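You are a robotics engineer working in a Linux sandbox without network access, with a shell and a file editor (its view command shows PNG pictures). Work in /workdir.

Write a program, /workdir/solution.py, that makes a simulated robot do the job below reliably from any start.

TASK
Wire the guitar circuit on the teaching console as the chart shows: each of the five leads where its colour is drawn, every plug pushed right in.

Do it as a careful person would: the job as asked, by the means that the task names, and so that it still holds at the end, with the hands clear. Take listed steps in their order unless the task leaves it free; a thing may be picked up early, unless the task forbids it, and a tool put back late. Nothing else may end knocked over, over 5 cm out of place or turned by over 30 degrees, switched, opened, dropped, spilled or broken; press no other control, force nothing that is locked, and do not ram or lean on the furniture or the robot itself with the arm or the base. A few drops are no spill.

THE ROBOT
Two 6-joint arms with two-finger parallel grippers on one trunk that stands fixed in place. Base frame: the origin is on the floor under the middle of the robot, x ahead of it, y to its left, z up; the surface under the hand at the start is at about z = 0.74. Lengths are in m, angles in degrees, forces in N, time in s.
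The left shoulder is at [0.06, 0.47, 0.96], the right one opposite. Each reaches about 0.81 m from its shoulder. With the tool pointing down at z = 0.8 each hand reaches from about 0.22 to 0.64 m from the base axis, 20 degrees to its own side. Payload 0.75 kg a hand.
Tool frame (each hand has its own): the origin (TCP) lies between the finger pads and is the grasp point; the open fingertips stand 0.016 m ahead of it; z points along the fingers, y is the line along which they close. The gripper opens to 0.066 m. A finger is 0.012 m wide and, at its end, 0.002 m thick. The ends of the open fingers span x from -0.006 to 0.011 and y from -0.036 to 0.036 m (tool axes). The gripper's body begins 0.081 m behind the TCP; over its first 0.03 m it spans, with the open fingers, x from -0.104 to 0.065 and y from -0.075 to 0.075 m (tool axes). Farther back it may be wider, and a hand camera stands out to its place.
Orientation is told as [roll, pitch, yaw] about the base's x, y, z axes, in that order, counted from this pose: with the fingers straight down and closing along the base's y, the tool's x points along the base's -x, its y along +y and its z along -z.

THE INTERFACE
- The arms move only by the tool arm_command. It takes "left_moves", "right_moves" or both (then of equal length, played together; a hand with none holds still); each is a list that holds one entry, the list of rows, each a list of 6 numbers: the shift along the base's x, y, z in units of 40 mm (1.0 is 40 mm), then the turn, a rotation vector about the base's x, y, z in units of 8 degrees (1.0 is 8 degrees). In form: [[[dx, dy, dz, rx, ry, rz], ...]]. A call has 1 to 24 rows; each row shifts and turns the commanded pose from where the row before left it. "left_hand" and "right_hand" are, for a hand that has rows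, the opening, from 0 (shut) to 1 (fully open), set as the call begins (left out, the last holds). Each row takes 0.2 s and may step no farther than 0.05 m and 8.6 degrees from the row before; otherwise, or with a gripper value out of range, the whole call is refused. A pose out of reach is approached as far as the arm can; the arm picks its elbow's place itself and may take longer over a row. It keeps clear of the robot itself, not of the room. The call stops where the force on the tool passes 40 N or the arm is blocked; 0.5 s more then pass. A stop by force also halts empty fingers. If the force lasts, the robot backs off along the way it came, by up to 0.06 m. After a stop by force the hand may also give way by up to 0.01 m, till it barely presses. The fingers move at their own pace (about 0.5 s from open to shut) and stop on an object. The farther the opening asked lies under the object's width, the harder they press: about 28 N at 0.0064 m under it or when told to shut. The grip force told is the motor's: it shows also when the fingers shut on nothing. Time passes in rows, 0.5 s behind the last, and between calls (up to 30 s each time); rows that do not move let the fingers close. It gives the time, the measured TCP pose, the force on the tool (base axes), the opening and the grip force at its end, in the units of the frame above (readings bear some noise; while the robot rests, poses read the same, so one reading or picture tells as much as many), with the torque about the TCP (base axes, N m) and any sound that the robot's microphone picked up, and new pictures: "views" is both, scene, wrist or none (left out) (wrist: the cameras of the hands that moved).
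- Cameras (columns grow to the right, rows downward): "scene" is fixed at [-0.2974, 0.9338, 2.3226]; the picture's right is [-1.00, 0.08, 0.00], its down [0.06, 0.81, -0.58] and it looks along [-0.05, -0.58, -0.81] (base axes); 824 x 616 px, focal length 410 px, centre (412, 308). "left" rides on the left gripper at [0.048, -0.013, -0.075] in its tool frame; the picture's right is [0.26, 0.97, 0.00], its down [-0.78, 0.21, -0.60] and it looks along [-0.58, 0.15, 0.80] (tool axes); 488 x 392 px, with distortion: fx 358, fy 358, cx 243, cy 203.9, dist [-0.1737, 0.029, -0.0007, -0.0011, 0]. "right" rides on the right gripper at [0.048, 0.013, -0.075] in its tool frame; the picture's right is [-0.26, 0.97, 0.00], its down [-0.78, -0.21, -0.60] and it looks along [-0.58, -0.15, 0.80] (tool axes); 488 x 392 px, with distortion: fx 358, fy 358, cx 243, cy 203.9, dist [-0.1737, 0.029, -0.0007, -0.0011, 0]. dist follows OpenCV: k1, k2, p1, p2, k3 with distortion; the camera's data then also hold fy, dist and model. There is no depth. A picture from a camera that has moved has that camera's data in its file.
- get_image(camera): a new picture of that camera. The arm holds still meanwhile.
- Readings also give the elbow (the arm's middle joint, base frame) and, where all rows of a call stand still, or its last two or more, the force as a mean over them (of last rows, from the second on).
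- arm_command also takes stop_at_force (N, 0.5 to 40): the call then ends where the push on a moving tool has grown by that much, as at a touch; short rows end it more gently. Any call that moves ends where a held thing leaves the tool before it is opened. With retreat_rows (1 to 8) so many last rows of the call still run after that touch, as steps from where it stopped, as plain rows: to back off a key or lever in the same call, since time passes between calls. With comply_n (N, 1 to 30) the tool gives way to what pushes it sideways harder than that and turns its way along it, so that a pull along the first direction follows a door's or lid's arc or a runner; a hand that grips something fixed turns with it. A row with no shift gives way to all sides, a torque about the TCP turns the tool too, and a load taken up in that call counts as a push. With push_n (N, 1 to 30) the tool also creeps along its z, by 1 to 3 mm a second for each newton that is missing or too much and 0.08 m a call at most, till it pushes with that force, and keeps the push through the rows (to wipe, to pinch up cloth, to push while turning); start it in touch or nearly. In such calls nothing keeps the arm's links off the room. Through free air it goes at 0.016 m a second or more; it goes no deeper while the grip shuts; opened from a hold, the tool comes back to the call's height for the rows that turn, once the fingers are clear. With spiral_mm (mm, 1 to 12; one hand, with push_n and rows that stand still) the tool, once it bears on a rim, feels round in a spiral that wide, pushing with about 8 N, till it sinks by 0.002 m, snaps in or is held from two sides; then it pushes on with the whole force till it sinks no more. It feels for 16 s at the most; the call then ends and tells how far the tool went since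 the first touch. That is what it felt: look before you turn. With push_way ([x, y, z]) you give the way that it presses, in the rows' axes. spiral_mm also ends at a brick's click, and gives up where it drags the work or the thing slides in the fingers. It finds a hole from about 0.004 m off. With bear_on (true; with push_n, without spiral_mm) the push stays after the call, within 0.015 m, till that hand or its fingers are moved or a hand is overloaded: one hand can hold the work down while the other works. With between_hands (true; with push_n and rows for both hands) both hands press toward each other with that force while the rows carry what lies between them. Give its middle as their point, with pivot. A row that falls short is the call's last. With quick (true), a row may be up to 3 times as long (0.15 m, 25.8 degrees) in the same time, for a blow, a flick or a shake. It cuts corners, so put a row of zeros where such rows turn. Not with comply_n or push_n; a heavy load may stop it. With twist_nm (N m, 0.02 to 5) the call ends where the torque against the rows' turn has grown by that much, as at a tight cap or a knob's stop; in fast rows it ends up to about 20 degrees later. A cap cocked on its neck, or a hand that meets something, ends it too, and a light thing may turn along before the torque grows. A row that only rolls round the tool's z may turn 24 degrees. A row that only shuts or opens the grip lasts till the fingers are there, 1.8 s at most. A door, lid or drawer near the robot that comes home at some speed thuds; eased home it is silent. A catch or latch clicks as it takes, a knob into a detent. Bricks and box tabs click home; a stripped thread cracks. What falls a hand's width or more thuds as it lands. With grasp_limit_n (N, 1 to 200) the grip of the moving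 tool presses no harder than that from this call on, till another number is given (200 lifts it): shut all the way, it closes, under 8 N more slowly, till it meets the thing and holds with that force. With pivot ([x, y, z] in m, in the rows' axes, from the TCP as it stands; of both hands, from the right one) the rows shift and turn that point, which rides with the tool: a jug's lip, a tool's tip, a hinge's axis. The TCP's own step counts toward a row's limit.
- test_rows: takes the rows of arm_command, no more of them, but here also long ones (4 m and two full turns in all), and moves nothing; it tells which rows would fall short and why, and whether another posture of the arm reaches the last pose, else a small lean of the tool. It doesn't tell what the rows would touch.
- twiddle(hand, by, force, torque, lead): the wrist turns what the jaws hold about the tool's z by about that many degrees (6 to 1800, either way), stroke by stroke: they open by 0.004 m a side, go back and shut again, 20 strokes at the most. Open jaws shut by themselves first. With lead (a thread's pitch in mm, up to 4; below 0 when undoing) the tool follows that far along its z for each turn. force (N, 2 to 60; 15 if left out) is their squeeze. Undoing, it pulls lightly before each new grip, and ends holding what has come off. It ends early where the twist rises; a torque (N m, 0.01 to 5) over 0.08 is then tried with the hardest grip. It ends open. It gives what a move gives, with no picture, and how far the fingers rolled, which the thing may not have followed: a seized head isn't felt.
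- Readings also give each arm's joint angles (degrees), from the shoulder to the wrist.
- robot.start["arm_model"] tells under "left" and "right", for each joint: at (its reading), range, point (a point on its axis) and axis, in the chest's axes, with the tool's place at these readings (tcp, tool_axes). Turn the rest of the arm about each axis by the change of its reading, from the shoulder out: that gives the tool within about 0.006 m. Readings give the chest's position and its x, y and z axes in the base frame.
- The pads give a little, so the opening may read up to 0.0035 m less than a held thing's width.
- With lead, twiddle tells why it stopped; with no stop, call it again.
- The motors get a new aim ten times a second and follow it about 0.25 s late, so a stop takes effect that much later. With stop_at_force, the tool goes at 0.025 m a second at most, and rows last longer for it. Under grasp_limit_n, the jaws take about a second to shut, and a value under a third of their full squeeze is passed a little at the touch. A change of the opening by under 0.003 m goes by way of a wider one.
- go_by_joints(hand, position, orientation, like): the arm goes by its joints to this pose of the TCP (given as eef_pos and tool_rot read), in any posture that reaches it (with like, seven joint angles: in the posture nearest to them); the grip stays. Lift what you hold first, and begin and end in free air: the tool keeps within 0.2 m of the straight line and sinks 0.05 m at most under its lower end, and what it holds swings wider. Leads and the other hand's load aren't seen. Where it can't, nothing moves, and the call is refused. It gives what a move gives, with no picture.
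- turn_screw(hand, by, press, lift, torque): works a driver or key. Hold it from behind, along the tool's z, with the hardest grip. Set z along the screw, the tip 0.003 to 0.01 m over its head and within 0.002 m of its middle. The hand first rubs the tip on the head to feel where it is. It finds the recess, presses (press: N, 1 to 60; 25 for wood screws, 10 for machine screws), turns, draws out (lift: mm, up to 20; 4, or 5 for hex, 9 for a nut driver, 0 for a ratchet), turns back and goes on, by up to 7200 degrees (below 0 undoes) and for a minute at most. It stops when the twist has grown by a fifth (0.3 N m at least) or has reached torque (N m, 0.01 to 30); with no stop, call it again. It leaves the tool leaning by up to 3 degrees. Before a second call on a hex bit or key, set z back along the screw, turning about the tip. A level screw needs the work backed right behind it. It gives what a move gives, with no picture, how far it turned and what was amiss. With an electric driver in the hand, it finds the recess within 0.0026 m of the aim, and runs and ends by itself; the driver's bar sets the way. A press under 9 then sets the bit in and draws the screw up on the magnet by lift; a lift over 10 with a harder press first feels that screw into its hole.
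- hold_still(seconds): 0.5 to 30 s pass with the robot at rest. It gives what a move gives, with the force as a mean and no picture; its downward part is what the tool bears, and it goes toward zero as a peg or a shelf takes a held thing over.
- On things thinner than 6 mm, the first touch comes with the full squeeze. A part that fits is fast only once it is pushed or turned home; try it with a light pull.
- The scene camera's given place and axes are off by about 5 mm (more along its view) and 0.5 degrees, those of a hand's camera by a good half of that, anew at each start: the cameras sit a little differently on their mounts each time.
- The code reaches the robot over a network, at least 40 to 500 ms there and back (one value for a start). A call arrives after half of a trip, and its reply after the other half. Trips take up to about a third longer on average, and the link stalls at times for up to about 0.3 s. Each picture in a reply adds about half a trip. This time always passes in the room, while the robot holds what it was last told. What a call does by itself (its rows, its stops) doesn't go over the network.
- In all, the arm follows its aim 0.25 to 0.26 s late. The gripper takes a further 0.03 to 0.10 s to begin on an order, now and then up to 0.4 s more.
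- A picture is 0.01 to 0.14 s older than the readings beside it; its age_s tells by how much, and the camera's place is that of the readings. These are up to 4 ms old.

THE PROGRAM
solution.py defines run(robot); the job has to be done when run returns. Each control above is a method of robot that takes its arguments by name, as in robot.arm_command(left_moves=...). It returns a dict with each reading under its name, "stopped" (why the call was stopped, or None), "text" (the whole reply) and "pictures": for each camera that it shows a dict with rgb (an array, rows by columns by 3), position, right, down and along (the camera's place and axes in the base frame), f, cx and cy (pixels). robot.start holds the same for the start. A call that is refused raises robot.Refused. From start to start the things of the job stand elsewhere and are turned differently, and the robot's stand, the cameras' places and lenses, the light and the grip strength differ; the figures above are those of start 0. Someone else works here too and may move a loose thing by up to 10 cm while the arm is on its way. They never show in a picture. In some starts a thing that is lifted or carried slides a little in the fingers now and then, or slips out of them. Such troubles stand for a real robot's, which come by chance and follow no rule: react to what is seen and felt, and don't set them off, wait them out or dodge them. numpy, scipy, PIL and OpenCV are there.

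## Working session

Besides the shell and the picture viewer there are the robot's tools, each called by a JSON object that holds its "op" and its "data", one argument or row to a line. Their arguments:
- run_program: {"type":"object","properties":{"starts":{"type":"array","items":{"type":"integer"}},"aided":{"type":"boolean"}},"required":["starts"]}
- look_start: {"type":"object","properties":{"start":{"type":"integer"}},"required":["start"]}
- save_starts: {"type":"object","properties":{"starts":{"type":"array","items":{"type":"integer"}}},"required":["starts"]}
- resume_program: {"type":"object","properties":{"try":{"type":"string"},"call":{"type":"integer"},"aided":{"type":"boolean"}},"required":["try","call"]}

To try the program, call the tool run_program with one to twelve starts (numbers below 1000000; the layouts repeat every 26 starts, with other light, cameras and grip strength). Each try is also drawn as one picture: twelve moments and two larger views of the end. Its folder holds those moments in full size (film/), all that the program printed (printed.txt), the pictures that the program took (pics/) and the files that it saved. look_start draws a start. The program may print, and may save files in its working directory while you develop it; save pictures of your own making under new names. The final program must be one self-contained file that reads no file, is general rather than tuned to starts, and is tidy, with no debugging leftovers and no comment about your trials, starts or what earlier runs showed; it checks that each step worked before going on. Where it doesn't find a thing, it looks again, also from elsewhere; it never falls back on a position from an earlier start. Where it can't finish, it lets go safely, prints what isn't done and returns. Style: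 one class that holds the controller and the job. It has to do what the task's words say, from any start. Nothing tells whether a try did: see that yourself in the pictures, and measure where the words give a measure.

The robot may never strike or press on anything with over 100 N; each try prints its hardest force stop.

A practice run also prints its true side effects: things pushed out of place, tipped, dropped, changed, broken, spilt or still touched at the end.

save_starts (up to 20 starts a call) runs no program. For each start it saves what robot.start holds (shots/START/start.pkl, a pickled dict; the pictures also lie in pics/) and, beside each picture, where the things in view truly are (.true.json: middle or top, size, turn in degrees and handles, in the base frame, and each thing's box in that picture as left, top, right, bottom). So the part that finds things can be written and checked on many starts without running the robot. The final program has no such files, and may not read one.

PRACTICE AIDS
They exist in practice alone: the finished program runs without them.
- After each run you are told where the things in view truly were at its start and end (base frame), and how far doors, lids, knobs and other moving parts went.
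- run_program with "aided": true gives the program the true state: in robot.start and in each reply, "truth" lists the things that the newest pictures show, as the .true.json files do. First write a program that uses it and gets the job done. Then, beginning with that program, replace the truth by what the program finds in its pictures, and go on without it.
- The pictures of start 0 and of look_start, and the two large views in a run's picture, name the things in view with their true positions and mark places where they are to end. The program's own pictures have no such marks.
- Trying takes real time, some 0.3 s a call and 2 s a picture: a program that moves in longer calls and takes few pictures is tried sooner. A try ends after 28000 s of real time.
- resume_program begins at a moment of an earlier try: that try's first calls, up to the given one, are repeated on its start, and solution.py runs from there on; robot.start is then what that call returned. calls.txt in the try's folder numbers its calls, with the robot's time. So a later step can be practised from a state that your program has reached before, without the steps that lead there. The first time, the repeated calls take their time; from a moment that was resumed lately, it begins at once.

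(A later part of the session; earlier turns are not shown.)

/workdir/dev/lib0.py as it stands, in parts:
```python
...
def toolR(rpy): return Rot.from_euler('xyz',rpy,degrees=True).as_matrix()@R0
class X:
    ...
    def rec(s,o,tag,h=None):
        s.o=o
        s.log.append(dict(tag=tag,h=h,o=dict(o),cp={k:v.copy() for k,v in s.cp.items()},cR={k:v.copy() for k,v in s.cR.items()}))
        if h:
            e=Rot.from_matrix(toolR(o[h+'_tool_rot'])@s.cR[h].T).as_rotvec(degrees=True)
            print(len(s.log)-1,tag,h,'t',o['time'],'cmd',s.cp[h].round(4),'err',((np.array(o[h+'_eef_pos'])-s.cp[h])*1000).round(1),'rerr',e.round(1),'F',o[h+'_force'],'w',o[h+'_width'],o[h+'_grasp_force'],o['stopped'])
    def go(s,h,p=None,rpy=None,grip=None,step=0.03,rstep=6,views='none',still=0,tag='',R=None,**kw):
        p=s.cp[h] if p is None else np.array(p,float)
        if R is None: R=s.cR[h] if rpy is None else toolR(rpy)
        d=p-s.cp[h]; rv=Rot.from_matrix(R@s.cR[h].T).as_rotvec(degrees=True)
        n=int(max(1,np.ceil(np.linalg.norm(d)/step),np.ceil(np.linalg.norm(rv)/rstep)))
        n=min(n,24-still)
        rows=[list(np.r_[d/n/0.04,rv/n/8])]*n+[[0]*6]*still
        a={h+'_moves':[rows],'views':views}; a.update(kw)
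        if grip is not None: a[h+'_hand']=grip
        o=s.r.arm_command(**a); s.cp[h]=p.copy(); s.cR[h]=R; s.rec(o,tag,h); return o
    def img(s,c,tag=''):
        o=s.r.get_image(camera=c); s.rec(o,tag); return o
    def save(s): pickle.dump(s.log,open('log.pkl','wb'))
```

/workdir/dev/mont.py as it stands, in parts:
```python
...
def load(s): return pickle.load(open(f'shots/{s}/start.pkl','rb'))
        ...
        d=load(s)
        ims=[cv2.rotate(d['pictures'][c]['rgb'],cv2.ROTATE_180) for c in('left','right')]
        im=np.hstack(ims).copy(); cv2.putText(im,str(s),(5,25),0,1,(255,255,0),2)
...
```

{"op": "run_program", "data": {
  "starts": [0],
  "aided": true
}}

```text
start 0: the program ran to its end; ended at 35 s after 22 calls; force stops 0; side effects: none; picture: runs/004_start0/film.png
truly, at the start (base frame, m): red lead middle [0.275, 0.134, 0.743]; red plug middle [0.401, 0.179, 0.746], turned -82.0 degrees; red plug middle [0.409, 0.125, 0.746], turned -82.0 degrees; yellow lead middle [0.319, 0.356, 0.743]; yellow plug middle [0.449, 0.326, 0.746], turned -115.0 degrees; yellow plug middle [0.427, 0.277, 0.746], turned -115.0 degrees; blue lead middle [0.344, 0.058, 0.743]; blue plug middle [0.476, 0.08, 0.746], turned -92.0 degrees; blue plug middle [0.474, 0.026, 0.746], turned -92.0 degrees; green lead middle [0.31, -0.146, 0.743]; green plug middle [0.442, -0.164, 0.746], turned -109.0 degrees; green plug middle [0.424, -0.215, 0.746], turned -109.0 degrees; white lead middle [0.31, -0.043, 0.743]; white plug middle [0.439, -0.008, 0.746], turned -86.0 degrees; white plug middle [0.442, -0.062, 0.746], turned -86.0 degrees
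truly, at the end (base frame, m): red lead middle [0.275, 0.134, 0.743]; red plug middle [0.409, 0.125, 0.746], turned -82.0 degrees; yellow lead middle [0.319, 0.356, 0.743]; yellow plug middle [0.449, 0.326, 0.746], turned -115.0 degrees; yellow plug middle [0.427, 0.277, 0.746], turned -115.0 degrees; blue lead middle [0.344, 0.058, 0.743]; blue plug middle [0.476, 0.08, 0.746], turned -92.0 degrees; blue plug middle [0.474, 0.026, 0.746], turned -92.0 degrees; green lead middle [0.31, -0.146, 0.743]; green plug middle [0.442, -0.164, 0.746], turned -109.0 degrees; green plug middle [0.424, -0.215, 0.746], turned -109.0 degrees; white lead middle [0.31, -0.043, 0.743]; white plug middle [0.439, -0.008, 0.746], turned -86.0 degrees; white plug middle [0.442, -0.062, 0.746], turned -86.0 degrees; wiring chart middle [0.82, 0.063, 0.873], turned -79.0 degrees
4.9   75.3] rerr [  1.8 -11.5   0.3] F [1.4, 0.4, 1.7] w 0.0 22.1 None
19 lift right t 30.2 cmd [ 0.435 -0.062  0.8  ] err [ -20.2 -188.3   57.3] rerr [ 0.6 -9.7  0.3] F [-1.6, 0.1, -3.6] w 0.0 22.5 None
20 near right t 31.4 cmd [ 0.48  -0.062  0.775] err [ -22.3 -188.6   69.6] rerr [  1.3 -10.8   0.2] F [-5.9, -2.9, 1.1] w 0.0 22.0 None
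[{'name': 'red lead', 'centre': [0.275, 0.134, 0.743], 'corners': [[0.195, 0.144, 0.742], [0.201, 0.103, 0.742], [0.377, 0.121, 0.746], [0.37, 0.174, 0.746]], 'top_z': 0.746}, {'name': 'red plug', 'centre': [0.401, 0.179, 0.746], 'size': [0.013, 0.013, 0.068], 'yaw': -82.0, 'tilt': 90, 'foot_top_z': [0.74, 0.753]}, {'name': 'red plug', 'centre': [0.409, 0.125, 0.746], 'size': [0.013, 0.013, 0.068], 'yaw': -82.0, 'tilt': 90, 'foot_top_z': [0.74, 0.753]}, {'name': 'yellow lead', 'centre': [0.319, 0.356, 0.743], 'corners': [[0.24, 0.37, 0.742], [0.398, 0.29, 0.746], [0.42, 0.339, 0.746], [0.257, 0.408, 0.742]], 'top_z': 0.746}, {'name': 'yellow plug', 'centre': [0.449, 0.326, 0.746], 'size': [0.013, 0.013, 0.068], 'yaw': -115.0, 'tilt': 90, 'foot_top_z': [0.74, 0.753]}, {'name': 'yellow plug', 'centre': [0.427, 0.277, 0.746], 'size': [0.013, 0.013, 0.068], 'yaw': -115.0, 'tilt': 90, 'foot_top_z': [0.74, 0.753]}, {'name': 'blue lead', 'centre': [0.344, 0.058, 0.743], 'corners': [[0.265, 0.041, 0.742], [0.442, 0.027, 0.746], [0.444, 0.081, 0.746], [0.267, 0.082, 0.742]], 'top_z': 0.746}, {'name': 'blue plug', 'centre': [0.476, 0.08, 0.746], 'size': [0.013, 0.013, 0.068], 'yaw': -92.0, 'tilt': 90, 'foot_top_z': [0.74, 0.753]}, {'name': 'green lead', 'centre': [0.31, -0.146, 0.743], 'corners': [[0.229, -0.14, 0.742], [0.394, -0.205, 0.746], [0.412, -0.154, 0.746], [0.238, -0.103, 0.742]], 'top_z': 0.746}, {'name': 'green plug', 'centre': [0.442, -0.164, 0.746], 'size': [0.013, 0.013, 0.068], 'yaw': -109.0, 'tilt': 90, 'foot_top_z': [0.74, 0.753]}, {'name': 'green plug', 'centre': [0.424, -0.215, 0.746], 'size': [0.013, 0.013, 0.068], 'yaw': -109.0, 'tilt': 90, 'foot_top_z': [0.74, 0.753]}, {'name': 'white lead', 'centre': [0.31, -0.043, 0.743], 'corners': [[0.231, -0.027, 0.742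], [0.233, -0.068, 0.742], [0.41, -0.064, 0.746], [0.407, -0.01, 0.746]], 'top_z': 0.746}, {'name': 'knurled brass nut', 'centre': [0.485, 0.64, 0.745], 'size': [0.02, 0.019, 0.011], 'yaw': -90.0, 'tilt': 0, 'foot_top_z': [0.74, 0.751]}]
21 other left t 34.8 cmd [0.45 0.15 0.88] err [-3.8  6.9 -0.7] rerr [-0.   1.5  0.3] F [-6.1, 4.3, 1.1] w 0.066 0.0 None
```

```bash
cd /workdir; ls runs/004_start0 runs/004_start0/pics | head -80; cut -c1-250 runs/004_start0/printed.txt; cat runs/004_start0/calls.txt | cut -c1-200 | head
```

```text
runs/004_start0:
calls.txt
film
film.png
log.pkl
pics
printed.txt
solution.py

runs/004_start0/pics:
000_left.json
000_left.png
000_right.json
000_right.png
000_scene.json
000_scene.png
001_left.json
001_left.png
004_right.json
004_right.png
006_right.json
006_right.png
007_right.json
007_right.png
008_right.json
008_right.png
009_right.json
009_right.png
011_right.json
011_right.png
012_right.json
012_right.png
013_right.json
013_right.png
015_right.json
015_right.png
016_right.json
016_right.png
017_right.json
017_right.png
018_right.json
018_right.png
020_right.json
020_right.png
021_right.json
021_right.png
022_right.json
022_right.png
023_right.json
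023_right.png
025_right.json
025_right.png
026_right.json
026_right.png
027_left.json
027_left.png
027_scene.json
027_scene.png
/workdir/runs/004_start0 ['Refused', 'start']
0 shut left t 2.2 cmd [0.3  0.33 1.  ] err [ 0.4 -2.1  1.2] rerr [ 0.1  0.6 -0.1] F [5.4, -4.0, 1.5] w 0.0001 21.4 None
time: 2.2
left_eef_pos: [0.3004, 0.3279, 1.0012]
left_tool_rot: [0.1, 0.6, -0.1]
left_force: [5.4, -4.0, 1.5]
left_mean force: [4.81, -3.05, 2.03]
left_moment: [0.11, 0.13, 0.05]
left_width: 0.0001
left_grasp_force: 21.4
left_joint angles: [30.4, -13.4, 0.0, 115.9, 0.3, 78.1, 30.2]
left_elbow: [0.0504, 0.4744, 1.2652]
right_eef_pos: [0.2831, -0.0612, 1.0448]
right_tool_rot: [-0.7, 0.4, 0.0]
right_force: [-2.6, -4.0, -3.7]
right_mean force: [-2.97, -5.43, -3.55]
right_moment: [0.17, -0.05, 0.01]
right_width: 0.0659
right_grasp_force: 0.1
right_joint angles: [61.4, 22.6, 0.0, 61.6, 0.0, 96.7, 61.3]
right_elbow: [0.1376, -0.3217, 1.2136]
left joints allow a turn about the tool's z of: [200.0, -140.0]
chest position: [0.0001, -0.0, 0.9599]
chest axes: [[1.0, 0.0, 0.0], [0.0, 1.0, 0.0], [0.0, 0.0, 1.0]]
1 still right t 3.0 cmd [ 0.2832 -0.061   1.0443] err [0.1 0.1 0.5] rerr [0. 0. 0.] F [-1.4, -4.6, -2.8] w 0.0659 0.1 None
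2 still right t 3.8 cmd [ 0.2832 -0.061   1.0443] err [0.2 0.1 0.6] rerr [0. 0. 0.] F [-2.4, -4.3, -3.1] w 0.0659 0.1 None
3 chart right t 5.6 cmd [ 0.4  -0.05  1.  ] err [-1.9 -0.6  8.2] rerr [ 0.8 -0.2  0.6] F [2.3, 2.8, 3.5] w 0.0659 0.0 None
4 chart right t 7.0 cmd [0.42 0.05 0.95] err [-1.8 -7.  -1.3] rerr [-0.3  0.9  0.2] F [-5.3, -10.3, -1.6] w 0.0659 0.0 None
5 front right t 8.1 cmd [0.44 0.2  0.86] err [ -15.  -116.2   67. ] rerr [  3.  -10.7   0.4] F [-3.1, -7.2, -0.6] w 0.0659 0.0 None
6 front right t 9.8 cmd [0.44 0.1  0.86] err [ -17.5 -115.    52.6] rerr [ 1.7 -9.7  0.8] F [5.2, 9.9, -0.4] w 0.0659 0.2 None
7 front right t 11.4 cmd [0.44 0.   0.86] err [ -16.2 -112.8   56.3] rerr [ 2.2 -9.8  0.4] F [5.4, 6.3, -0.9] w 0.0659 0.1 None
8 front right t 13.0 cmd [ 0.44 -0.1   0.86] err [ -14.9 -111.4   62.1] rerr [ 2.7 -9.7  0.5] F [4.7, 5.2, -0.1] w 0.0659 0.1 None
9 front right t 14.7 cmd [ 0.44 -0.2   0.86] err [ -16.4 -110.1   65.2] rerr [ 3.2 -9.6  0.6] F [4.9, 2.3, -0.5] w 0.0659 0.0 None
10 top right t 16.7 cmd [ 0.5 -0.2  0.9] err [ -16.8 -111.2   71.8] rerr [  0.8 -11.2   0.3] F [-8.1, -2.8, -3.3] w 0.0659 0.0 None
11 top right t 18.3 cmd [ 0.5 -0.1  0.9] err [ -16.4 -113.4   69.3] rerr [  0.7 -11.1   0.1] F [-9.0, -6.1, -2.4] w 0.0659 0.1 None
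12 top right t 19.9 cmd [0.5 0.  0.9] err [ -14.8 -113.6   66.7] rerr [  0.5 -11.1   0.2] F [-11.3, -9.5, -4.2] w 0.0659 0.1 None
13 top right t 21.0 cmd [0.5 0.1 0.9] err [ -14.5 -186.2   66.2] rerr [  0.5 -11.1   0.2] F [-6.5, -5.7, -1.8] w 0.0659 0.0 None
14 over right t 23.2 cmd [ 0.44  -0.062  0.85 ] err [ -16.9 -182.9   62.3] rerr [ 1.2 -9.8  0. ] F [6.5, 5.2, -0.8] w 0.0397 0.1 None
15 over right t 24.4 cmd [ 0.44  -0.062  0.8  ] err [ -14.6 -181.8   78.1] rerr [  2.2 -11.5   0.2] F [2.2, 0.7, 1.5] w 0.0397 0.0 None
16 over right t 25.4 cmd [ 0.435 -0.062  0.775] err [ -15.  -183.3   76.7] rerr [  2.2 -11.5   0. ] F [1.5, -0.1, 2.7] w 0.0397 0.0 None
17 over right t 27.2 cmd [ 0.435 -0.062  0.758] err [ -16.  -184.    75.4] rerr [  2.1 -11.4   0.2] F [1.0, 0.5, 3.6] w 0.0397 0.1 None
18 shut right t 29.0 cmd [ 0.435 -0.062  0.758] err [ -15.7 -184.9   75.3] rerr [  1.8 -11.5   0.3] F [1.4, 0.4, 1.7] w 0.0 22.1 None
19 lift right t 30.2 cmd [ 0.435 -0.062  0.8  ] err [ -20.2 -188.3   57.3] rerr [ 0.6 -9.7  0.3] F [-1.6, 0.1, -3.6] w 0.0 22.5 None
20 near right t 31.4 cmd [ 0.48  -0.062  0.775] err [ -22.3 -188.6   69.6] rerr [  1.3 -10.8   0.2] F [-5.9, -2.9, 1.1] w 0.0 22.0 None
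[{'name': 'red lead', 'centre': [0.275, 0.134, 0.743], 'corners': [[0.195, 0.144, 0.742], [0.201, 0.103, 0.742], [0.377, 0.121, 0.746], [0.37, 0.174, 0.746]], 'top_z': 0.746}, {'name': 'red plug', 'centre': [0.401, 0.179, 0.746], 'size': [0.013, 0.01
21 other left t 34.8 cmd [0.45 0.15 0.88] err [-3.8  6.9 -0.7] rerr [-0.   1.5  0.3] F [-6.1, 4.3, 1.1] w 0.066 0.0 None
1 2.2 s arm_command
2 3.0 s arm_command
3 3.8 s arm_command
4 5.6 s arm_command
5 7.0 s arm_command
6 8.1 s arm_command
7 9.8 s arm_command
8 11.4 s arm_command
9 13.0 s arm_command
10 14.7 s arm_command
```

View /workdir/runs/004_start0/film.png

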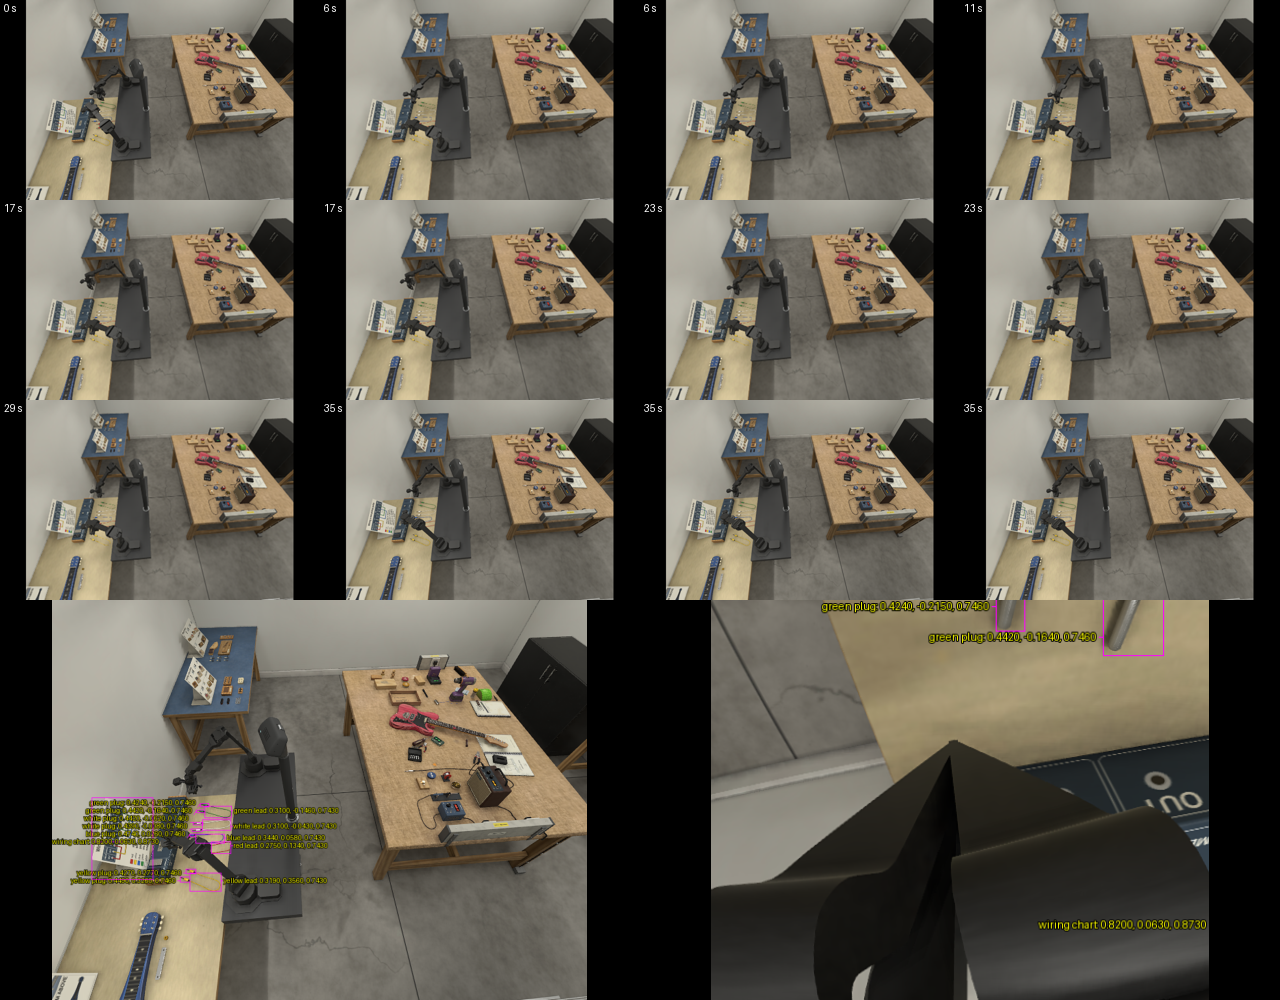

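```bash
cd /workdir; cat > dev/show.py <<'E'
import pickle,cv2,numpy as np,sys
def mont(ims,n=4,out='dev/v.png',sc=1):
    ims=[cv2.resize(i,None,fx=sc,fy=sc,interpolation=cv2.INTER_CUBIC if sc>1 else cv2.INTER_AREA) for i in ims]
    H=max(i.shape[0] for i in ims);W=max(i.shape[1] for i in ims)
    ims=[np.pad(i if i.ndim==3 else np.dstack([i]*3),((0,H-i.shape[0]),(0,W-i.shape[1]),(0,0))) for i in ims]
    n=min(n,len(ims))
    while len(ims)%n: ims.append(np.zeros_like(ims[0]))
    cv2.imwrite(out,np.vstack([np.hstack(ims[i:i+n]) for i in range(0,len(ims),n)])[...,::-1])
def lab(im,t,rot=True):
    im=(cv2.rotate(im,cv2.ROTATE_180) if rot else im).copy(); cv2.putText(im,t,(4,16),0,0.55,(255,255,0),2); return im
if __name__=='__main__':
    L=pickle.load(open(sys.argv[1]+'/log.pkl','rb'))
    idx=eval(sys.argv[2]) if len(sys.argv)>2 else range(len(L))
    ims=[]
    for i in idx:
        for c,p in (L[i]['o'].get('pictures') or {}).items():
            if c!='scene': ims.append(lab(p['rgb'],f"{i} {c} {L[i]['tag']}"))
    mont(ims,int(sys.argv[3]) if len(sys.argv)>3 else 4,sc=float(sys.argv[4]) if len(sys.argv)>4 else 1)
E
python3 dev/show.py runs/004_start0 "[0,3,4,5,6,7,8,12,14,17,18,21]"; python3 -c "
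import pickle
L=pickle.load(open('runs/004_start0/log.pkl','rb'))
print(L[5]['o']['text'][:400]); print([k for k in L[5]['o']]);print(L[13]['o']['text'][:400]); print(L[5]['o']['text'][-400:])"
```

```text
time: 8.1
left_eef_pos: [0.2996, 0.3288, 1.0006]
left_tool_rot: [0.1, 0.7, 0.0]
left_force: [3.6, -2.3, 1.4]
left_moment: [0.07, 0.06, 0.02]
left_width: 0.0001
left_grasp_force: 21.5
left_joint angles: [30.3, -13.6, 0.0, 116.1, 0.3, 78.1, 30.2]
left_elbow: [0.051, 0.4769, 1.2678]
right_eef_pos: [0.425, 0.0838, 0.927]
right_tool_rot: [0.1, -31.1, 15.4]
right_force: [-3.1, -7.2, -0.6]
right_moment: 
['stopped', 'text', 'time', 'left_eef_pos', 'left_tool_rot', 'left_force', 'left_moment', 'left_width', 'left_grasp_force', 'left_joint angles', 'left_elbow', 'right_eef_pos', 'right_tool_rot', 'right_force', 'right_moment', 'right_width', 'right_grasp_force', 'right_joint angles', 'right_elbow', 'right hand out of reach, approached as far as the arm can', "right joints allow a turn about the tool's z of", 'chest position', 'chest axes', 'truth', 'pictures']
time: 21.0
left_eef_pos: [0.299, 0.3292, 1.0006]
left_tool_rot: [0.0, 0.6, 0.0]
left_force: [2.7, -1.4, -0.3]
left_moment: [0.06, 0.02, 0.01]
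left_width: 0.0001
left_grasp_force: 21.4
left_joint angles: [30.3, -13.8, 0.0, 116.3, 0.4, 78.0, 30.2]
left_elbow: [0.0512, 0.4767, 1.2626]
right_eef_pos: [0.4855, -0.0862, 0.9662]
right_tool_rot: [0.5, -1.1, 0.2]
right_force: [-6.5, -5.7, -1.8]
right_momen
.0
right_joint angles: [63.2, 62.8, 0.0, 16.9, -22.8, 79.1, 47.9]
right_elbow: [0.1942, -0.2074, 1.042]
right hand out of reach, approached as far as the arm can: row 2 (row 2: the arm is stretched; short by 0.014 m and 1.0 degrees)
right joints allow a turn about the tool's z of: [130.0, -220.0]
chest position: [0.0001, -0.0, 0.9599]
chest axes: [[1.0, 0.0, 0.0], [0.0, 1.0, 0.0], [0.0, 0.0, 1.0]]
```

View /workdir/dev/v.png

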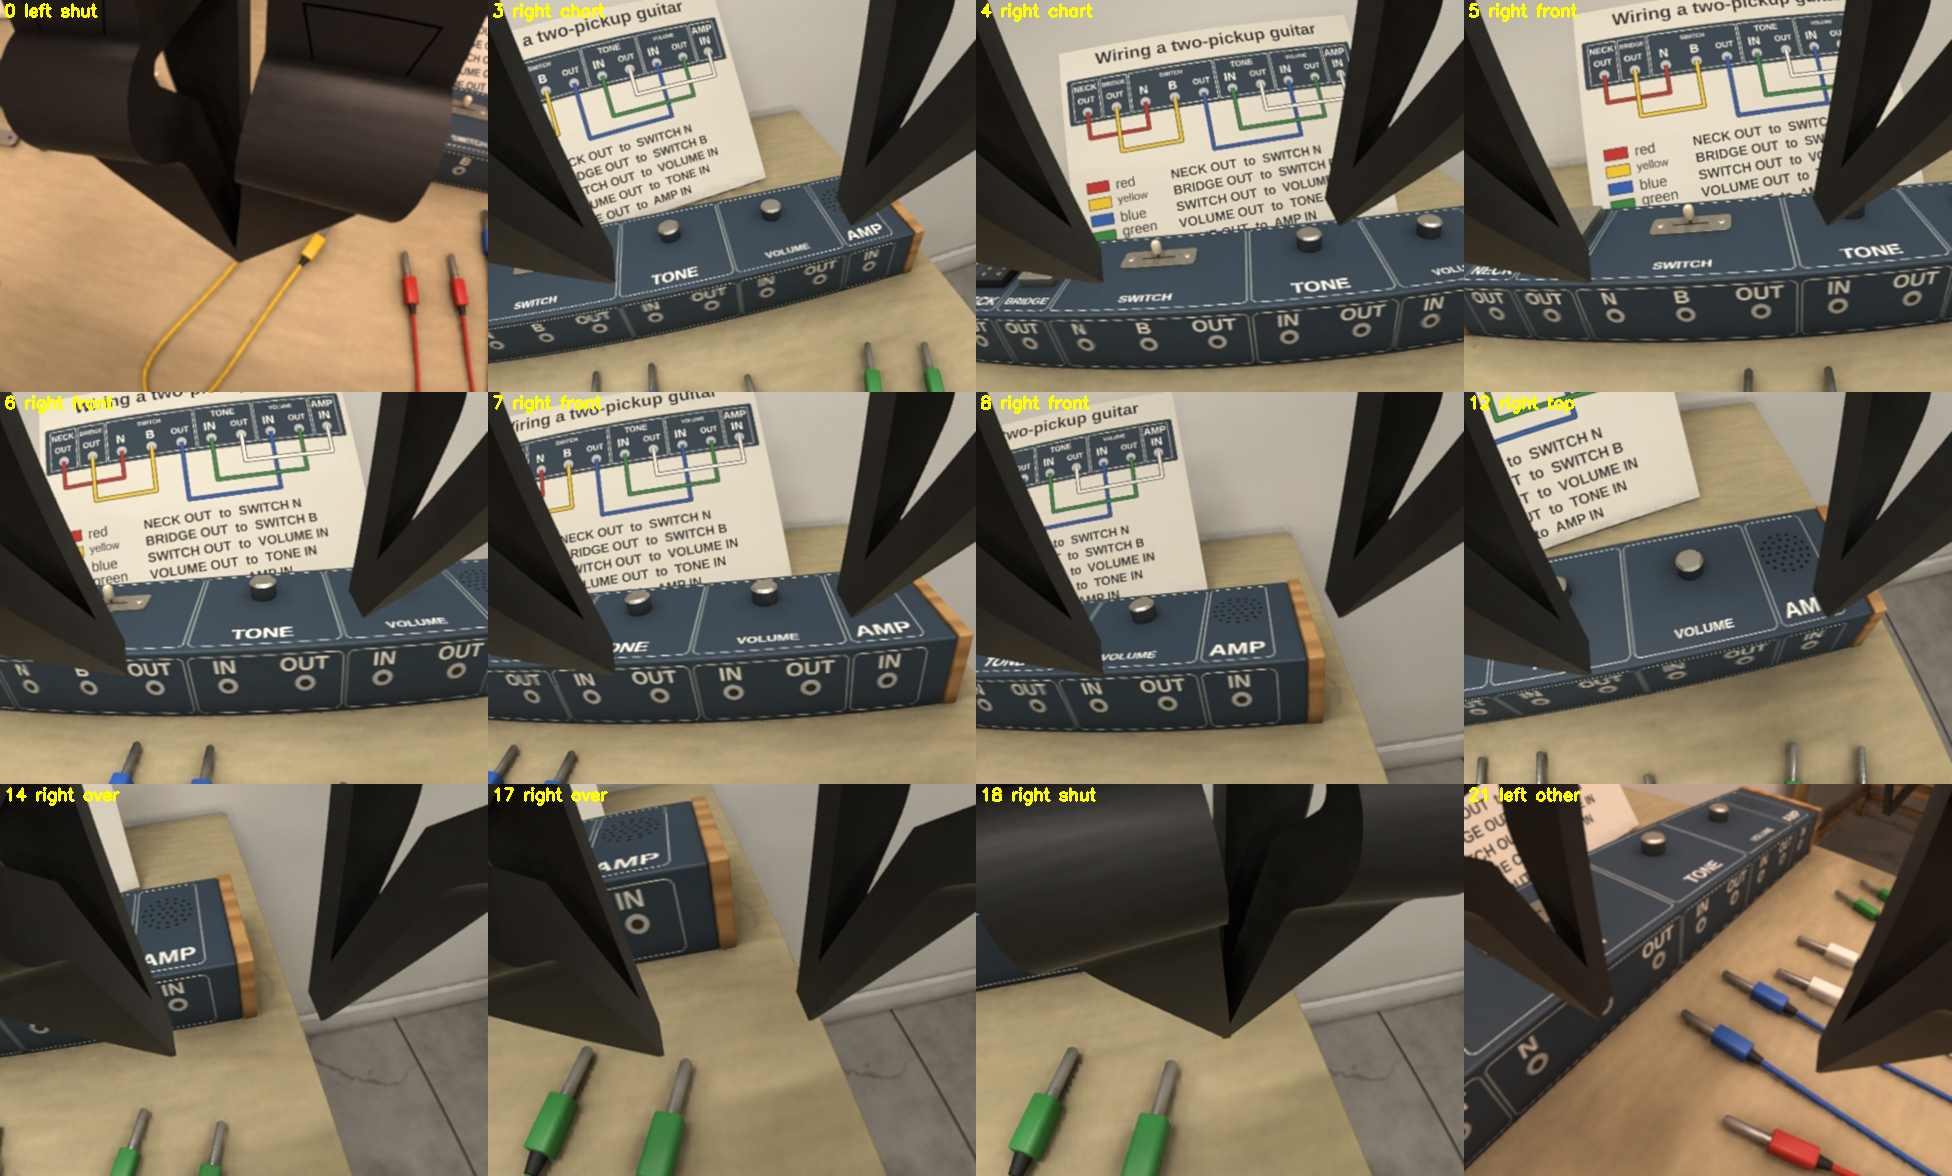

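```bash
cd /workdir; cat > dev/kin.py <<'E'
import numpy as np
from scipy.spatial.transform import Rotation as Rot
class Kin:
    def __init__(s,m,chest):
        k=[0,1,3,4,5,6]; s.k=k
        s.q0=np.radians(np.array(m['at'])[k]); s.pt=np.array(m['point'])[k]+chest; s.ax=np.array(m['axis'])[k]
        s.ax/=np.linalg.norm(s.ax,axis=1)[:,None]
        s.lim=np.radians(np.array(m['range'])[k]); s.p0=np.array(m['tcp'])+chest
        s.R0=Rot.from_matrix(np.array(m['tool_axes']).T).as_matrix()
    def fk(s,q):
        R=np.eye(3); t=np.zeros(3); A=[];P=[]
        for a,p,d in zip(s.ax,s.pt,q-s.q0):
            A.append(R@a);P.append(R@p+t)
            r=Rot.from_rotvec(a*d).as_matrix(); t=t+R@(p-r@p); R=R@r
        p=R@s.p0+t; A=np.array(A);P=np.array(P)
        return p,R@s.R0,np.vstack([np.cross(A,p-P).T,A.T])
    def ik(s,p,R,q):
        q=q.copy()
        for _ in range(40):
            pp,RR,J=s.fk(q); e=np.r_[p-pp,Rot.from_matrix(R@RR.T).as_rotvec()]
            if np.abs(e).max()<1e-6: break
            d=np.linalg.solve(J.T@J+1e-6*np.eye(6),J.T@e); d*=min(1,0.3/np.abs(d).max())
            q=np.clip(q+d,s.lim[:,0],s.lim[:,1])
        return q,np.abs(e).max()<1e-4
E
cat > dev/t1.py <<'E'
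import sys; sys.path.insert(0,'dev')
from kin import *; from lib0 import toolR
import pickle,json,cv2
from scipy.optimize import least_squares
np.set_printoptions(suppress=True,precision=2,linewidth=200)
d=pickle.load(open('shots/0/start.pkl','rb')); L=pickle.load(open('runs/004_start0/log.pkl','rb'))
K=Kin(d['arm_model']['right'],np.array(d['chest position']))
for l in L[1:14]:
    o=l['o']; q=np.radians(np.array(o['right_joint angles'])[K.k]); p,R,J=K.fk(q)
    print((p-o['right_eef_pos'])*1000,Rot.from_matrix(R@toolR(o['right_tool_rot']).T).as_rotvec(degrees=True),end=' ')
    if 'right' in (o.get('pictures') or {}):
        P=o['pictures']['right']; Rt=toolR(o['right_tool_rot']); print(Rt.T@(P['position']-o['right_eef_pos'])*1000,(Rt.T@np.c_[P['right'],P['down'],P['along']]).T.ravel()*100,end='')
    print()
for s in range(8):
  d=pickle.load(open(f'shots/{s}/start.pkl','rb'))
  for c in('left','right'):
    P=d['pictures'][c]; T=json.load(open(f'shots/{s}/pics/000_{c}.true.json'))['things']
    T=[t for t in T if 'plug' in t['name'] and 'box' in t]
    X=np.array([t['centre'] for t in T]); U=np.array([[(t['box'][0]+t['box'][2])/2,(t['box'][1]+t['box'][3])/2] for t in T])
    Rc=np.c_[P['right'],P['down'],P['along']]; Km=np.array([[P['f'],0,P['cx']],[0,P['fy'],P['cy']],[0,0,1]])
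    def f(x):
        R=Rot.from_rotvec(x[:3]).as_matrix()@Rc; Y=(X-P['position']-x[3:])@R
        return np.r_[(cv2.projectPoints(Y,np.zeros(3),np.zeros(3),Km,P['dist'])[0][:,0]-U).ravel(),x[3:]/0.01]
    r=least_squares(f,np.zeros(6)); print(s,c,len(T),np.abs(f(np.zeros(6))).max().round(1),np.degrees(r.x[:3]),r.x[3:]*1000,np.abs(r.fun).max().round(1))
E
python3 dev/t1.py
```

```text
[-0.11 -0.08  0.23] [ 0.   -0.07  0.05] 
[-0.21 -0.08  0.13] [ 0.   -0.07  0.05] 
[-0.01 -0.08  0.45] [ 0.07  0.01 -0.04] [ 48.65  13.52 -75.05] [-25.44  96.72   0.11 -77.46 -20.32 -59.9  -57.91 -15.33  80.08]
[-0.21  0.13 -0.78] [-0.07 -0.04 -0.03] [ 48.22  13.76 -74.89] [-25.38  96.73   0.18 -77.47 -20.21 -59.91 -57.92 -15.34  80.07]
[ 0.05 -0.11 -0.49] [ 0.05  0.03 -0.04] [ 48.19  13.38 -74.48] [-25.43  96.72   0.16 -77.51 -20.28 -59.83 -57.84 -15.34  80.12]
[ 0.22  0.11 -0.56] [-0.1  -0.01  0.06] [ 48.05  13.98 -74.82] [-25.33  96.74   0.2  -77.55 -20.18 -59.82 -57.84 -15.3   80.14]
[ 0.42 -0.16 -0.01] [0.04 0.03 0.07] [ 48.18  13.64 -74.82] [-25.3   96.74   0.07 -77.57 -20.24 -59.77 -57.82 -15.17  80.17]
[0.25 0.32 0.4 ] [ 0.07 -0.05  0.06] [ 47.99  13.71 -74.75] [-25.36  96.73   0.06 -77.5  -20.29 -59.85 -57.88 -15.22  80.11]
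[ 0.11  0.3  -0.  ] [ 0.05 -0.08  0.06] [ 48.38  13.91 -74.83] [-25.39  96.72   0.07 -77.49 -20.3  -59.85 -57.89 -15.26  80.1 ]
[ 0.47 -0.26  0.08] [-0.04 -0.07 -0.01] [ 48.75  13.7  -74.95] [-25.41  96.72   0.23 -77.48 -20.22 -59.9  -57.88 -15.41  80.07]
[0.11 0.26 0.04] [ 0.06 -0.01 -0.06] [ 48.72  13.89 -74.99] [-25.53  96.69   0.12 -77.46 -20.39 -59.87 -57.86 -15.38  80.1 ]
[-0.11  0.01  0.13] [-0.02  0.01  0.02] [ 48.92  13.53 -74.94] [-25.46  96.7    0.19 -77.49 -20.29 -59.86 -57.85 -15.39  80.1 ]
[-0.07 -0.06  0.01] [-0.05 -0.03  0.03] [ 48.83  14.03 -74.63] [-25.48  96.7    0.2  -77.45 -20.28 -59.91 -57.9  -15.43  80.06]
0 left 7 13.9 [-0.97  1.05 -0.75] [-3.08  2.64  1.88] 6.2
0 right 7 18.8 [0.61 3.89 0.9 ] [14.75 -1.27  2.32] 7.6
1 left 6 40.9 [ 0.7  -8.65  2.17] [-22.11  -9.46 -22.19] 12.8
1 right 6 7.5 [-0.17 -0.57 -0.75] [-9.05 -2.44  3.66] 4.3
2 left 6 18.7 [-2.94 -0.7  -1.12] [ 0.19 13.37  0.17] 5.9
2 right 9 21.0 [ 3.89 -5.09 -1.28] [-44.21  -5.69 -17.23] 16.4
3 left 8 14.1 [-0.24 -4.44  3.13] [-24.6   -3.98 -26.47] 6.7
3 right 7 6.7 [-0.37 -0.15  1.46] [-3.88 -1.9   6.73] 2.1
4 left 6 16.4 [ 2.09 -1.47 -5.24] [-1.68 -8.54 -2.16] 7.2
4 right 7 63.2 [ 6.74 -0.16  7.65] [-10.73 -44.63 -11.34] 17.6
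5 left 7 13.0 [-3.34  1.96  2.84] [11.76 17.6  -7.3 ] 3.8
5 right 4 4.6 [-0.92 -0.55  2.3 ] [ 2.27  0.3  -3.25] 1.3
6 left 8 19.0 [ 2.05 -0.49  3.  ] [  6.89 -28.37   4.69] 7.1
6 right 9 29.8 [ 0.99 -4.31  1.91] [ -5.75 -13.76 -18.93] 16.1
7 left 7 13.9 [-1.28  0.33  0.74] [ 5.63  1.21 -6.21] 10.2
7 right 9 26.4 [1.7  0.37 0.28] [-2.54 11.94 10.08] 5.6
```

```bash
cd /workdir; python3 - <<'E'
s=open('dev/lib0.py').read()
s=s.replace("s.cp[h]=p.copy(); s.cR[h]=R; s.rec(o,tag,h); return o","""s.cp[h]=p.copy(); s.cR[h]=R; s.rec(o,tag,h)
        if o['stopped'] or 'out of reach' in o['text']:
            print('   RESET',[l for l in o['text'].split('\\n') if 'reach' in l or 'stop' in l]); s.cp[h]=np.array(o[h+'_eef_pos']); s.cR[h]=toolR(o[h+'_tool_rot'])
        extra=[l for l in o['text'].split('\\n') if not l.startswith(('time','left_','right_','chest','left joints','right joints'))]
        if extra: print('   ',extra)
        return o""")
open('dev/lib0.py','w').write(s)
E
cat dev/lib0.py > solution.py; cat >> solution.py <<'E'
def run(robot):
    x=X(robot)
    def tr(n):
        for t in x.o.get('truth',[]):
            if t['name']==n: print('    ',t['centre'],t['yaw'],t['tilt'])
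    try:
        x.go('left',[0.36,0.25,0.95],[0,-10,0],views='wrist',tag='l')
        h='right'
        x.go(h,[0.40,-0.062,0.86],[0,-25,4],views='wrist',tag='over',grip=0.55,still=1)
        x.go(h,[0.425,-0.062,0.80],views='wrist',tag='over',still=1)
        x.go(h,[0.43,-0.062,0.775],views='wrist',tag='over',still=1)
        x.go(h,[0.43,-0.062,0.74],views='wrist',tag='touch',step=0.004,stop_at_force=5)
        x.go(h,tag='still',still=2)
        x.go(h,grip=0,still=4,views='wrist',tag='shut'); tr('white plug')
        x.go(h,[0.435,-0.062,0.80],views='wrist',tag='lift',still=1); tr('white plug')
        x.go(h,[0.47,-0.062,0.78],views='wrist',tag='near',still=1); tr('white plug')
        x.go(h,[0.49,-0.062,0.78],views='wrist',tag='near',still=1); tr('white plug')
        x.go('left',[0.45,0.10,0.86],[0,-15,-70],grip=1,views='wrist',tag='other',still=1); tr('white plug')
        x.go('left',[0.48,0.06,0.82],[0,-25,-80],grip=1,views='wrist',tag='other',still=1); tr('white plug')
        x.go('left',[0.50,0.10,0.81],[0,-30,-90],grip=1,views='wrist',tag='other',still=1); tr('white plug')
    finally: x.save()
E
```

```text
(no output)
```

{"op": "run_program", "data": {
  "starts": [0],
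  "aided": true
}}

```text
start 0: the program ran to its end; ended at 21 s after 13 calls; force stops 0; side effects: wc white lead b is still touched; picture: runs/005_start0/film.png
truly, at the start (base frame, m): red lead middle [0.275, 0.134, 0.743]; red plug middle [0.401, 0.179, 0.746], turned -82.0 degrees; red plug middle [0.409, 0.125, 0.746], turned -82.0 degrees; yellow lead middle [0.319, 0.356, 0.743]; yellow plug middle [0.449, 0.326, 0.746], turned -115.0 degrees; yellow plug middle [0.427, 0.277, 0.746], turned -115.0 degrees; blue lead middle [0.344, 0.058, 0.743]; blue plug middle [0.476, 0.08, 0.746], turned -92.0 degrees; blue plug middle [0.474, 0.026, 0.746], turned -92.0 degrees; green lead middle [0.31, -0.146, 0.743]; green plug middle [0.442, -0.164, 0.746], turned -109.0 degrees; green plug middle [0.424, -0.215, 0.746], turned -109.0 degrees; white lead middle [0.31, -0.043, 0.743]; white plug middle [0.439, -0.008, 0.746], turned -86.0 degrees; white plug middle [0.442, -0.062, 0.746], turned -86.0 degrees
truly, at the end (base frame, m): red lead middle [0.275, 0.134, 0.743]; yellow lead middle [0.319, 0.356, 0.743]; yellow plug middle [0.449, 0.326, 0.746], turned -115.0 degrees; yellow plug middle [0.427, 0.277, 0.746], turned -115.0 degrees; blue lead middle [0.344, 0.058, 0.743]; blue plug middle [0.476, 0.08, 0.746], turned -92.0 degrees; blue plug middle [0.474, 0.026, 0.746], turned -92.0 degrees; green lead middle [0.31, -0.146, 0.743]; green plug middle [0.442, -0.164, 0.746], turned -109.0 degrees; green plug middle [0.424, -0.215, 0.746], turned -109.0 degrees; white lead middle [0.351, -0.067, 0.75]; white plug middle [0.439, -0.008, 0.746], turned -88.0 degrees; white plug middle [0.506, -0.063, 0.769], turned -87.0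 degrees; wiring chart middle [0.82, 0.063, 0.873], turned -79.0 degrees
062  0.86 ] err [-2.   0.7 10.6] rerr [0.8 0.1 0.8] F [0.5, 3.5, 2.8] w 0.0362 0.1 None
2 over right t 5.7 cmd [ 0.425 -0.062  0.8  ] err [-7.1 -6.4  3.9] rerr [0.  0.6 0.7] F [-5.6, -6.2, 1.3] w 0.0362 0.1 None
3 over right t 6.7 cmd [ 0.43  -0.062  0.775] err [-5.1 -7.4  5.2] rerr [0.1 0.5 0.7] F [-5.3, -6.7, 1.4] w 0.0362 0.1 None
4 touch right t 8.8 cmd [ 0.43  -0.062  0.74 ] err [-3.9 -6.9 20.3] rerr [-0.1  0.2  0.5] F [-0.4, -3.5, 2.5] w 0.0359 0.0 stopped in row 7 (right hand): the force on the tool changed by as much as was asked; the commanded pose now lies on the row's line, as far along as the tool got
   RESET ["stopped in row 7 (right hand): the force on the tool changed by as much as was asked; the commanded pose now lies on the row's line, as far along as the tool got"]
    ["stopped in row 7 (right hand): the force on the tool changed by as much as was asked; the commanded pose now lies on the row's line, as far along as the tool got"]
5 still right t 10.0 cmd [ 0.4261 -0.0689  0.7603] err [-0.3  0.   0.1] rerr [ 0.1  0.1 -0.1] F [-2.8, -3.0, 0.0] w 0.0362 0.1 None
6 shut right t 11.8 cmd [ 0.4261 -0.0689  0.7603] err [-1.6  1.3  0.5] rerr [-0.1 -0.   0.1] F [-2.7, -3.5, -0.2] w 0.012 28.5 None
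     [0.439, -0.008, 0.746] -86.0 90
     [0.442, -0.073, 0.747] -87.0 90
7 lift right t 13.0 cmd [ 0.435 -0.062  0.8  ] err [ -6.6  -4.9 -20.3] rerr [-1.5  1.2 -0.1] F [-1.4, -0.3, -5.0] w 0.012 27.9 None
     [0.439, -0.008, 0.746] -86.0 90
     [0.445, -0.072, 0.766] -87.0 89
8 near right t 14.2 cmd [ 0.47  -0.062  0.78 ] err [-1.5  3.   2.8] rerr [ 0.5 -0.1  0. ] F [-6.7, -8.0, 1.9] w 0.012 27.8 None
     [0.439, -0.008, 0.746] -87.0 90
     [0.486, -0.064, 0.769] -87.0 90
9 near right t 15.2 cmd [ 0.49  -0.062  0.78 ] err [-2.   3.7  2.4] rerr [ 0.5 -0.1  0. ] F [-7.0, -8.2, 1.2] w 0.012 28.1 None
     [0.439, -0.008, 0.746] -88.0 90
     [0.505, -0.063, 0.768] -87.0 90
10 other left t 18.5 cmd [0.45 0.1  0.86] err [-3.3  2.9 -1.2] rerr [0.5 0.9 0.1] F [-7.3, 6.2, -1.5] w 0.0659 0.1 None
     [0.439, -0.008, 0.746] -88.0 90
     [0.506, -0.063, 0.769] -87.0 90
11 other left t 19.9 cmd [0.48 0.06 0.82] err [-6.7  2.3 -3.3] rerr [ 0.6  1.1 -0.7] F [-8.2, 5.3, 1.7] w 0.0659 0.0 None
     [0.439, -0.008, 0.746] -88.0 90
     [0.506, -0.063, 0.769] -87.0 90
12 other left t 21.1 cmd [0.5  0.1  0.81] err [-1.1 -3.3  1.8] rerr [-0.1  0.1 -0.6] F [0.8, -3.1, 2.2] w 0.0656 0.0 None
     [0.439, -0.008, 0.746] -88.0 90
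     [0.506, -0.063, 0.769] -87.0 90
```

```bash
cd /workdir; R=$(ls -d runs/* | tail -1); cut -c1-250 $R/printed.txt; python3 dev/show.py $R
```

```text
0 l left t 1.9 cmd [0.36 0.25 0.95] err [-1.4 -1.7  1.1] rerr [-0.1  0.7 -0.2] F [3.8, -3.9, 0.9] w 0.0659 0.1 None
1 over right t 4.3 cmd [ 0.4   -0.062  0.86 ] err [-2.   0.7 10.6] rerr [0.8 0.1 0.8] F [0.5, 3.5, 2.8] w 0.0362 0.1 None
2 over right t 5.7 cmd [ 0.425 -0.062  0.8  ] err [-7.1 -6.4  3.9] rerr [0.  0.6 0.7] F [-5.6, -6.2, 1.3] w 0.0362 0.1 None
3 over right t 6.7 cmd [ 0.43  -0.062  0.775] err [-5.1 -7.4  5.2] rerr [0.1 0.5 0.7] F [-5.3, -6.7, 1.4] w 0.0362 0.1 None
4 touch right t 8.8 cmd [ 0.43  -0.062  0.74 ] err [-3.9 -6.9 20.3] rerr [-0.1  0.2  0.5] F [-0.4, -3.5, 2.5] w 0.0359 0.0 stopped in row 7 (right hand): the force on the tool changed by as much as was asked; the commanded pose now lies on the row's 
   RESET ["stopped in row 7 (right hand): the force on the tool changed by as much as was asked; the commanded pose now lies on the row's line, as far along as the tool got"]
    ["stopped in row 7 (right hand): the force on the tool changed by as much as was asked; the commanded pose now lies on the row's line, as far along as the tool got"]
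5 still right t 10.0 cmd [ 0.4261 -0.0689  0.7603] err [-0.3  0.   0.1] rerr [ 0.1  0.1 -0.1] F [-2.8, -3.0, 0.0] w 0.0362 0.1 None
6 shut right t 11.8 cmd [ 0.4261 -0.0689  0.7603] err [-1.6  1.3  0.5] rerr [-0.1 -0.   0.1] F [-2.7, -3.5, -0.2] w 0.012 28.5 None
     [0.439, -0.008, 0.746] -86.0 90
     [0.442, -0.073, 0.747] -87.0 90
7 lift right t 13.0 cmd [ 0.435 -0.062  0.8  ] err [ -6.6  -4.9 -20.3] rerr [-1.5  1.2 -0.1] F [-1.4, -0.3, -5.0] w 0.012 27.9 None
     [0.439, -0.008, 0.746] -86.0 90
     [0.445, -0.072, 0.766] -87.0 89
8 near right t 14.2 cmd [ 0.47  -0.062  0.78 ] err [-1.5  3.   2.8] rerr [ 0.5 -0.1  0. ] F [-6.7, -8.0, 1.9] w 0.012 27.8 None
     [0.439, -0.008, 0.746] -87.0 90
     [0.486, -0.064, 0.769] -87.0 90
9 near right t 15.2 cmd [ 0.49  -0.062  0.78 ] err [-2.   3.7  2.4] rerr [ 0.5 -0.1  0. ] F [-7.0, -8.2, 1.2] w 0.012 28.1 None
     [0.439, -0.008, 0.746] -88.0 90
     [0.505, -0.063, 0.768] -87.0 90
10 other left t 18.5 cmd [0.45 0.1  0.86] err [-3.3  2.9 -1.2] rerr [0.5 0.9 0.1] F [-7.3, 6.2, -1.5] w 0.0659 0.1 None
     [0.439, -0.008, 0.746] -88.0 90
     [0.506, -0.063, 0.769] -87.0 90
11 other left t 19.9 cmd [0.48 0.06 0.82] err [-6.7  2.3 -3.3] rerr [ 0.6  1.1 -0.7] F [-8.2, 5.3, 1.7] w 0.0659 0.0 None
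     [0.439, -0.008, 0.746] -88.0 90
     [0.506, -0.063, 0.769] -87.0 90
12 other left t 21.1 cmd [0.5  0.1  0.81] err [-1.1 -3.3  1.8] rerr [-0.1  0.1 -0.6] F [0.8, -3.1, 2.2] w 0.0656 0.0 None
     [0.439, -0.008, 0.746] -88.0 90
     [0.506, -0.063, 0.769] -87.0 90
```

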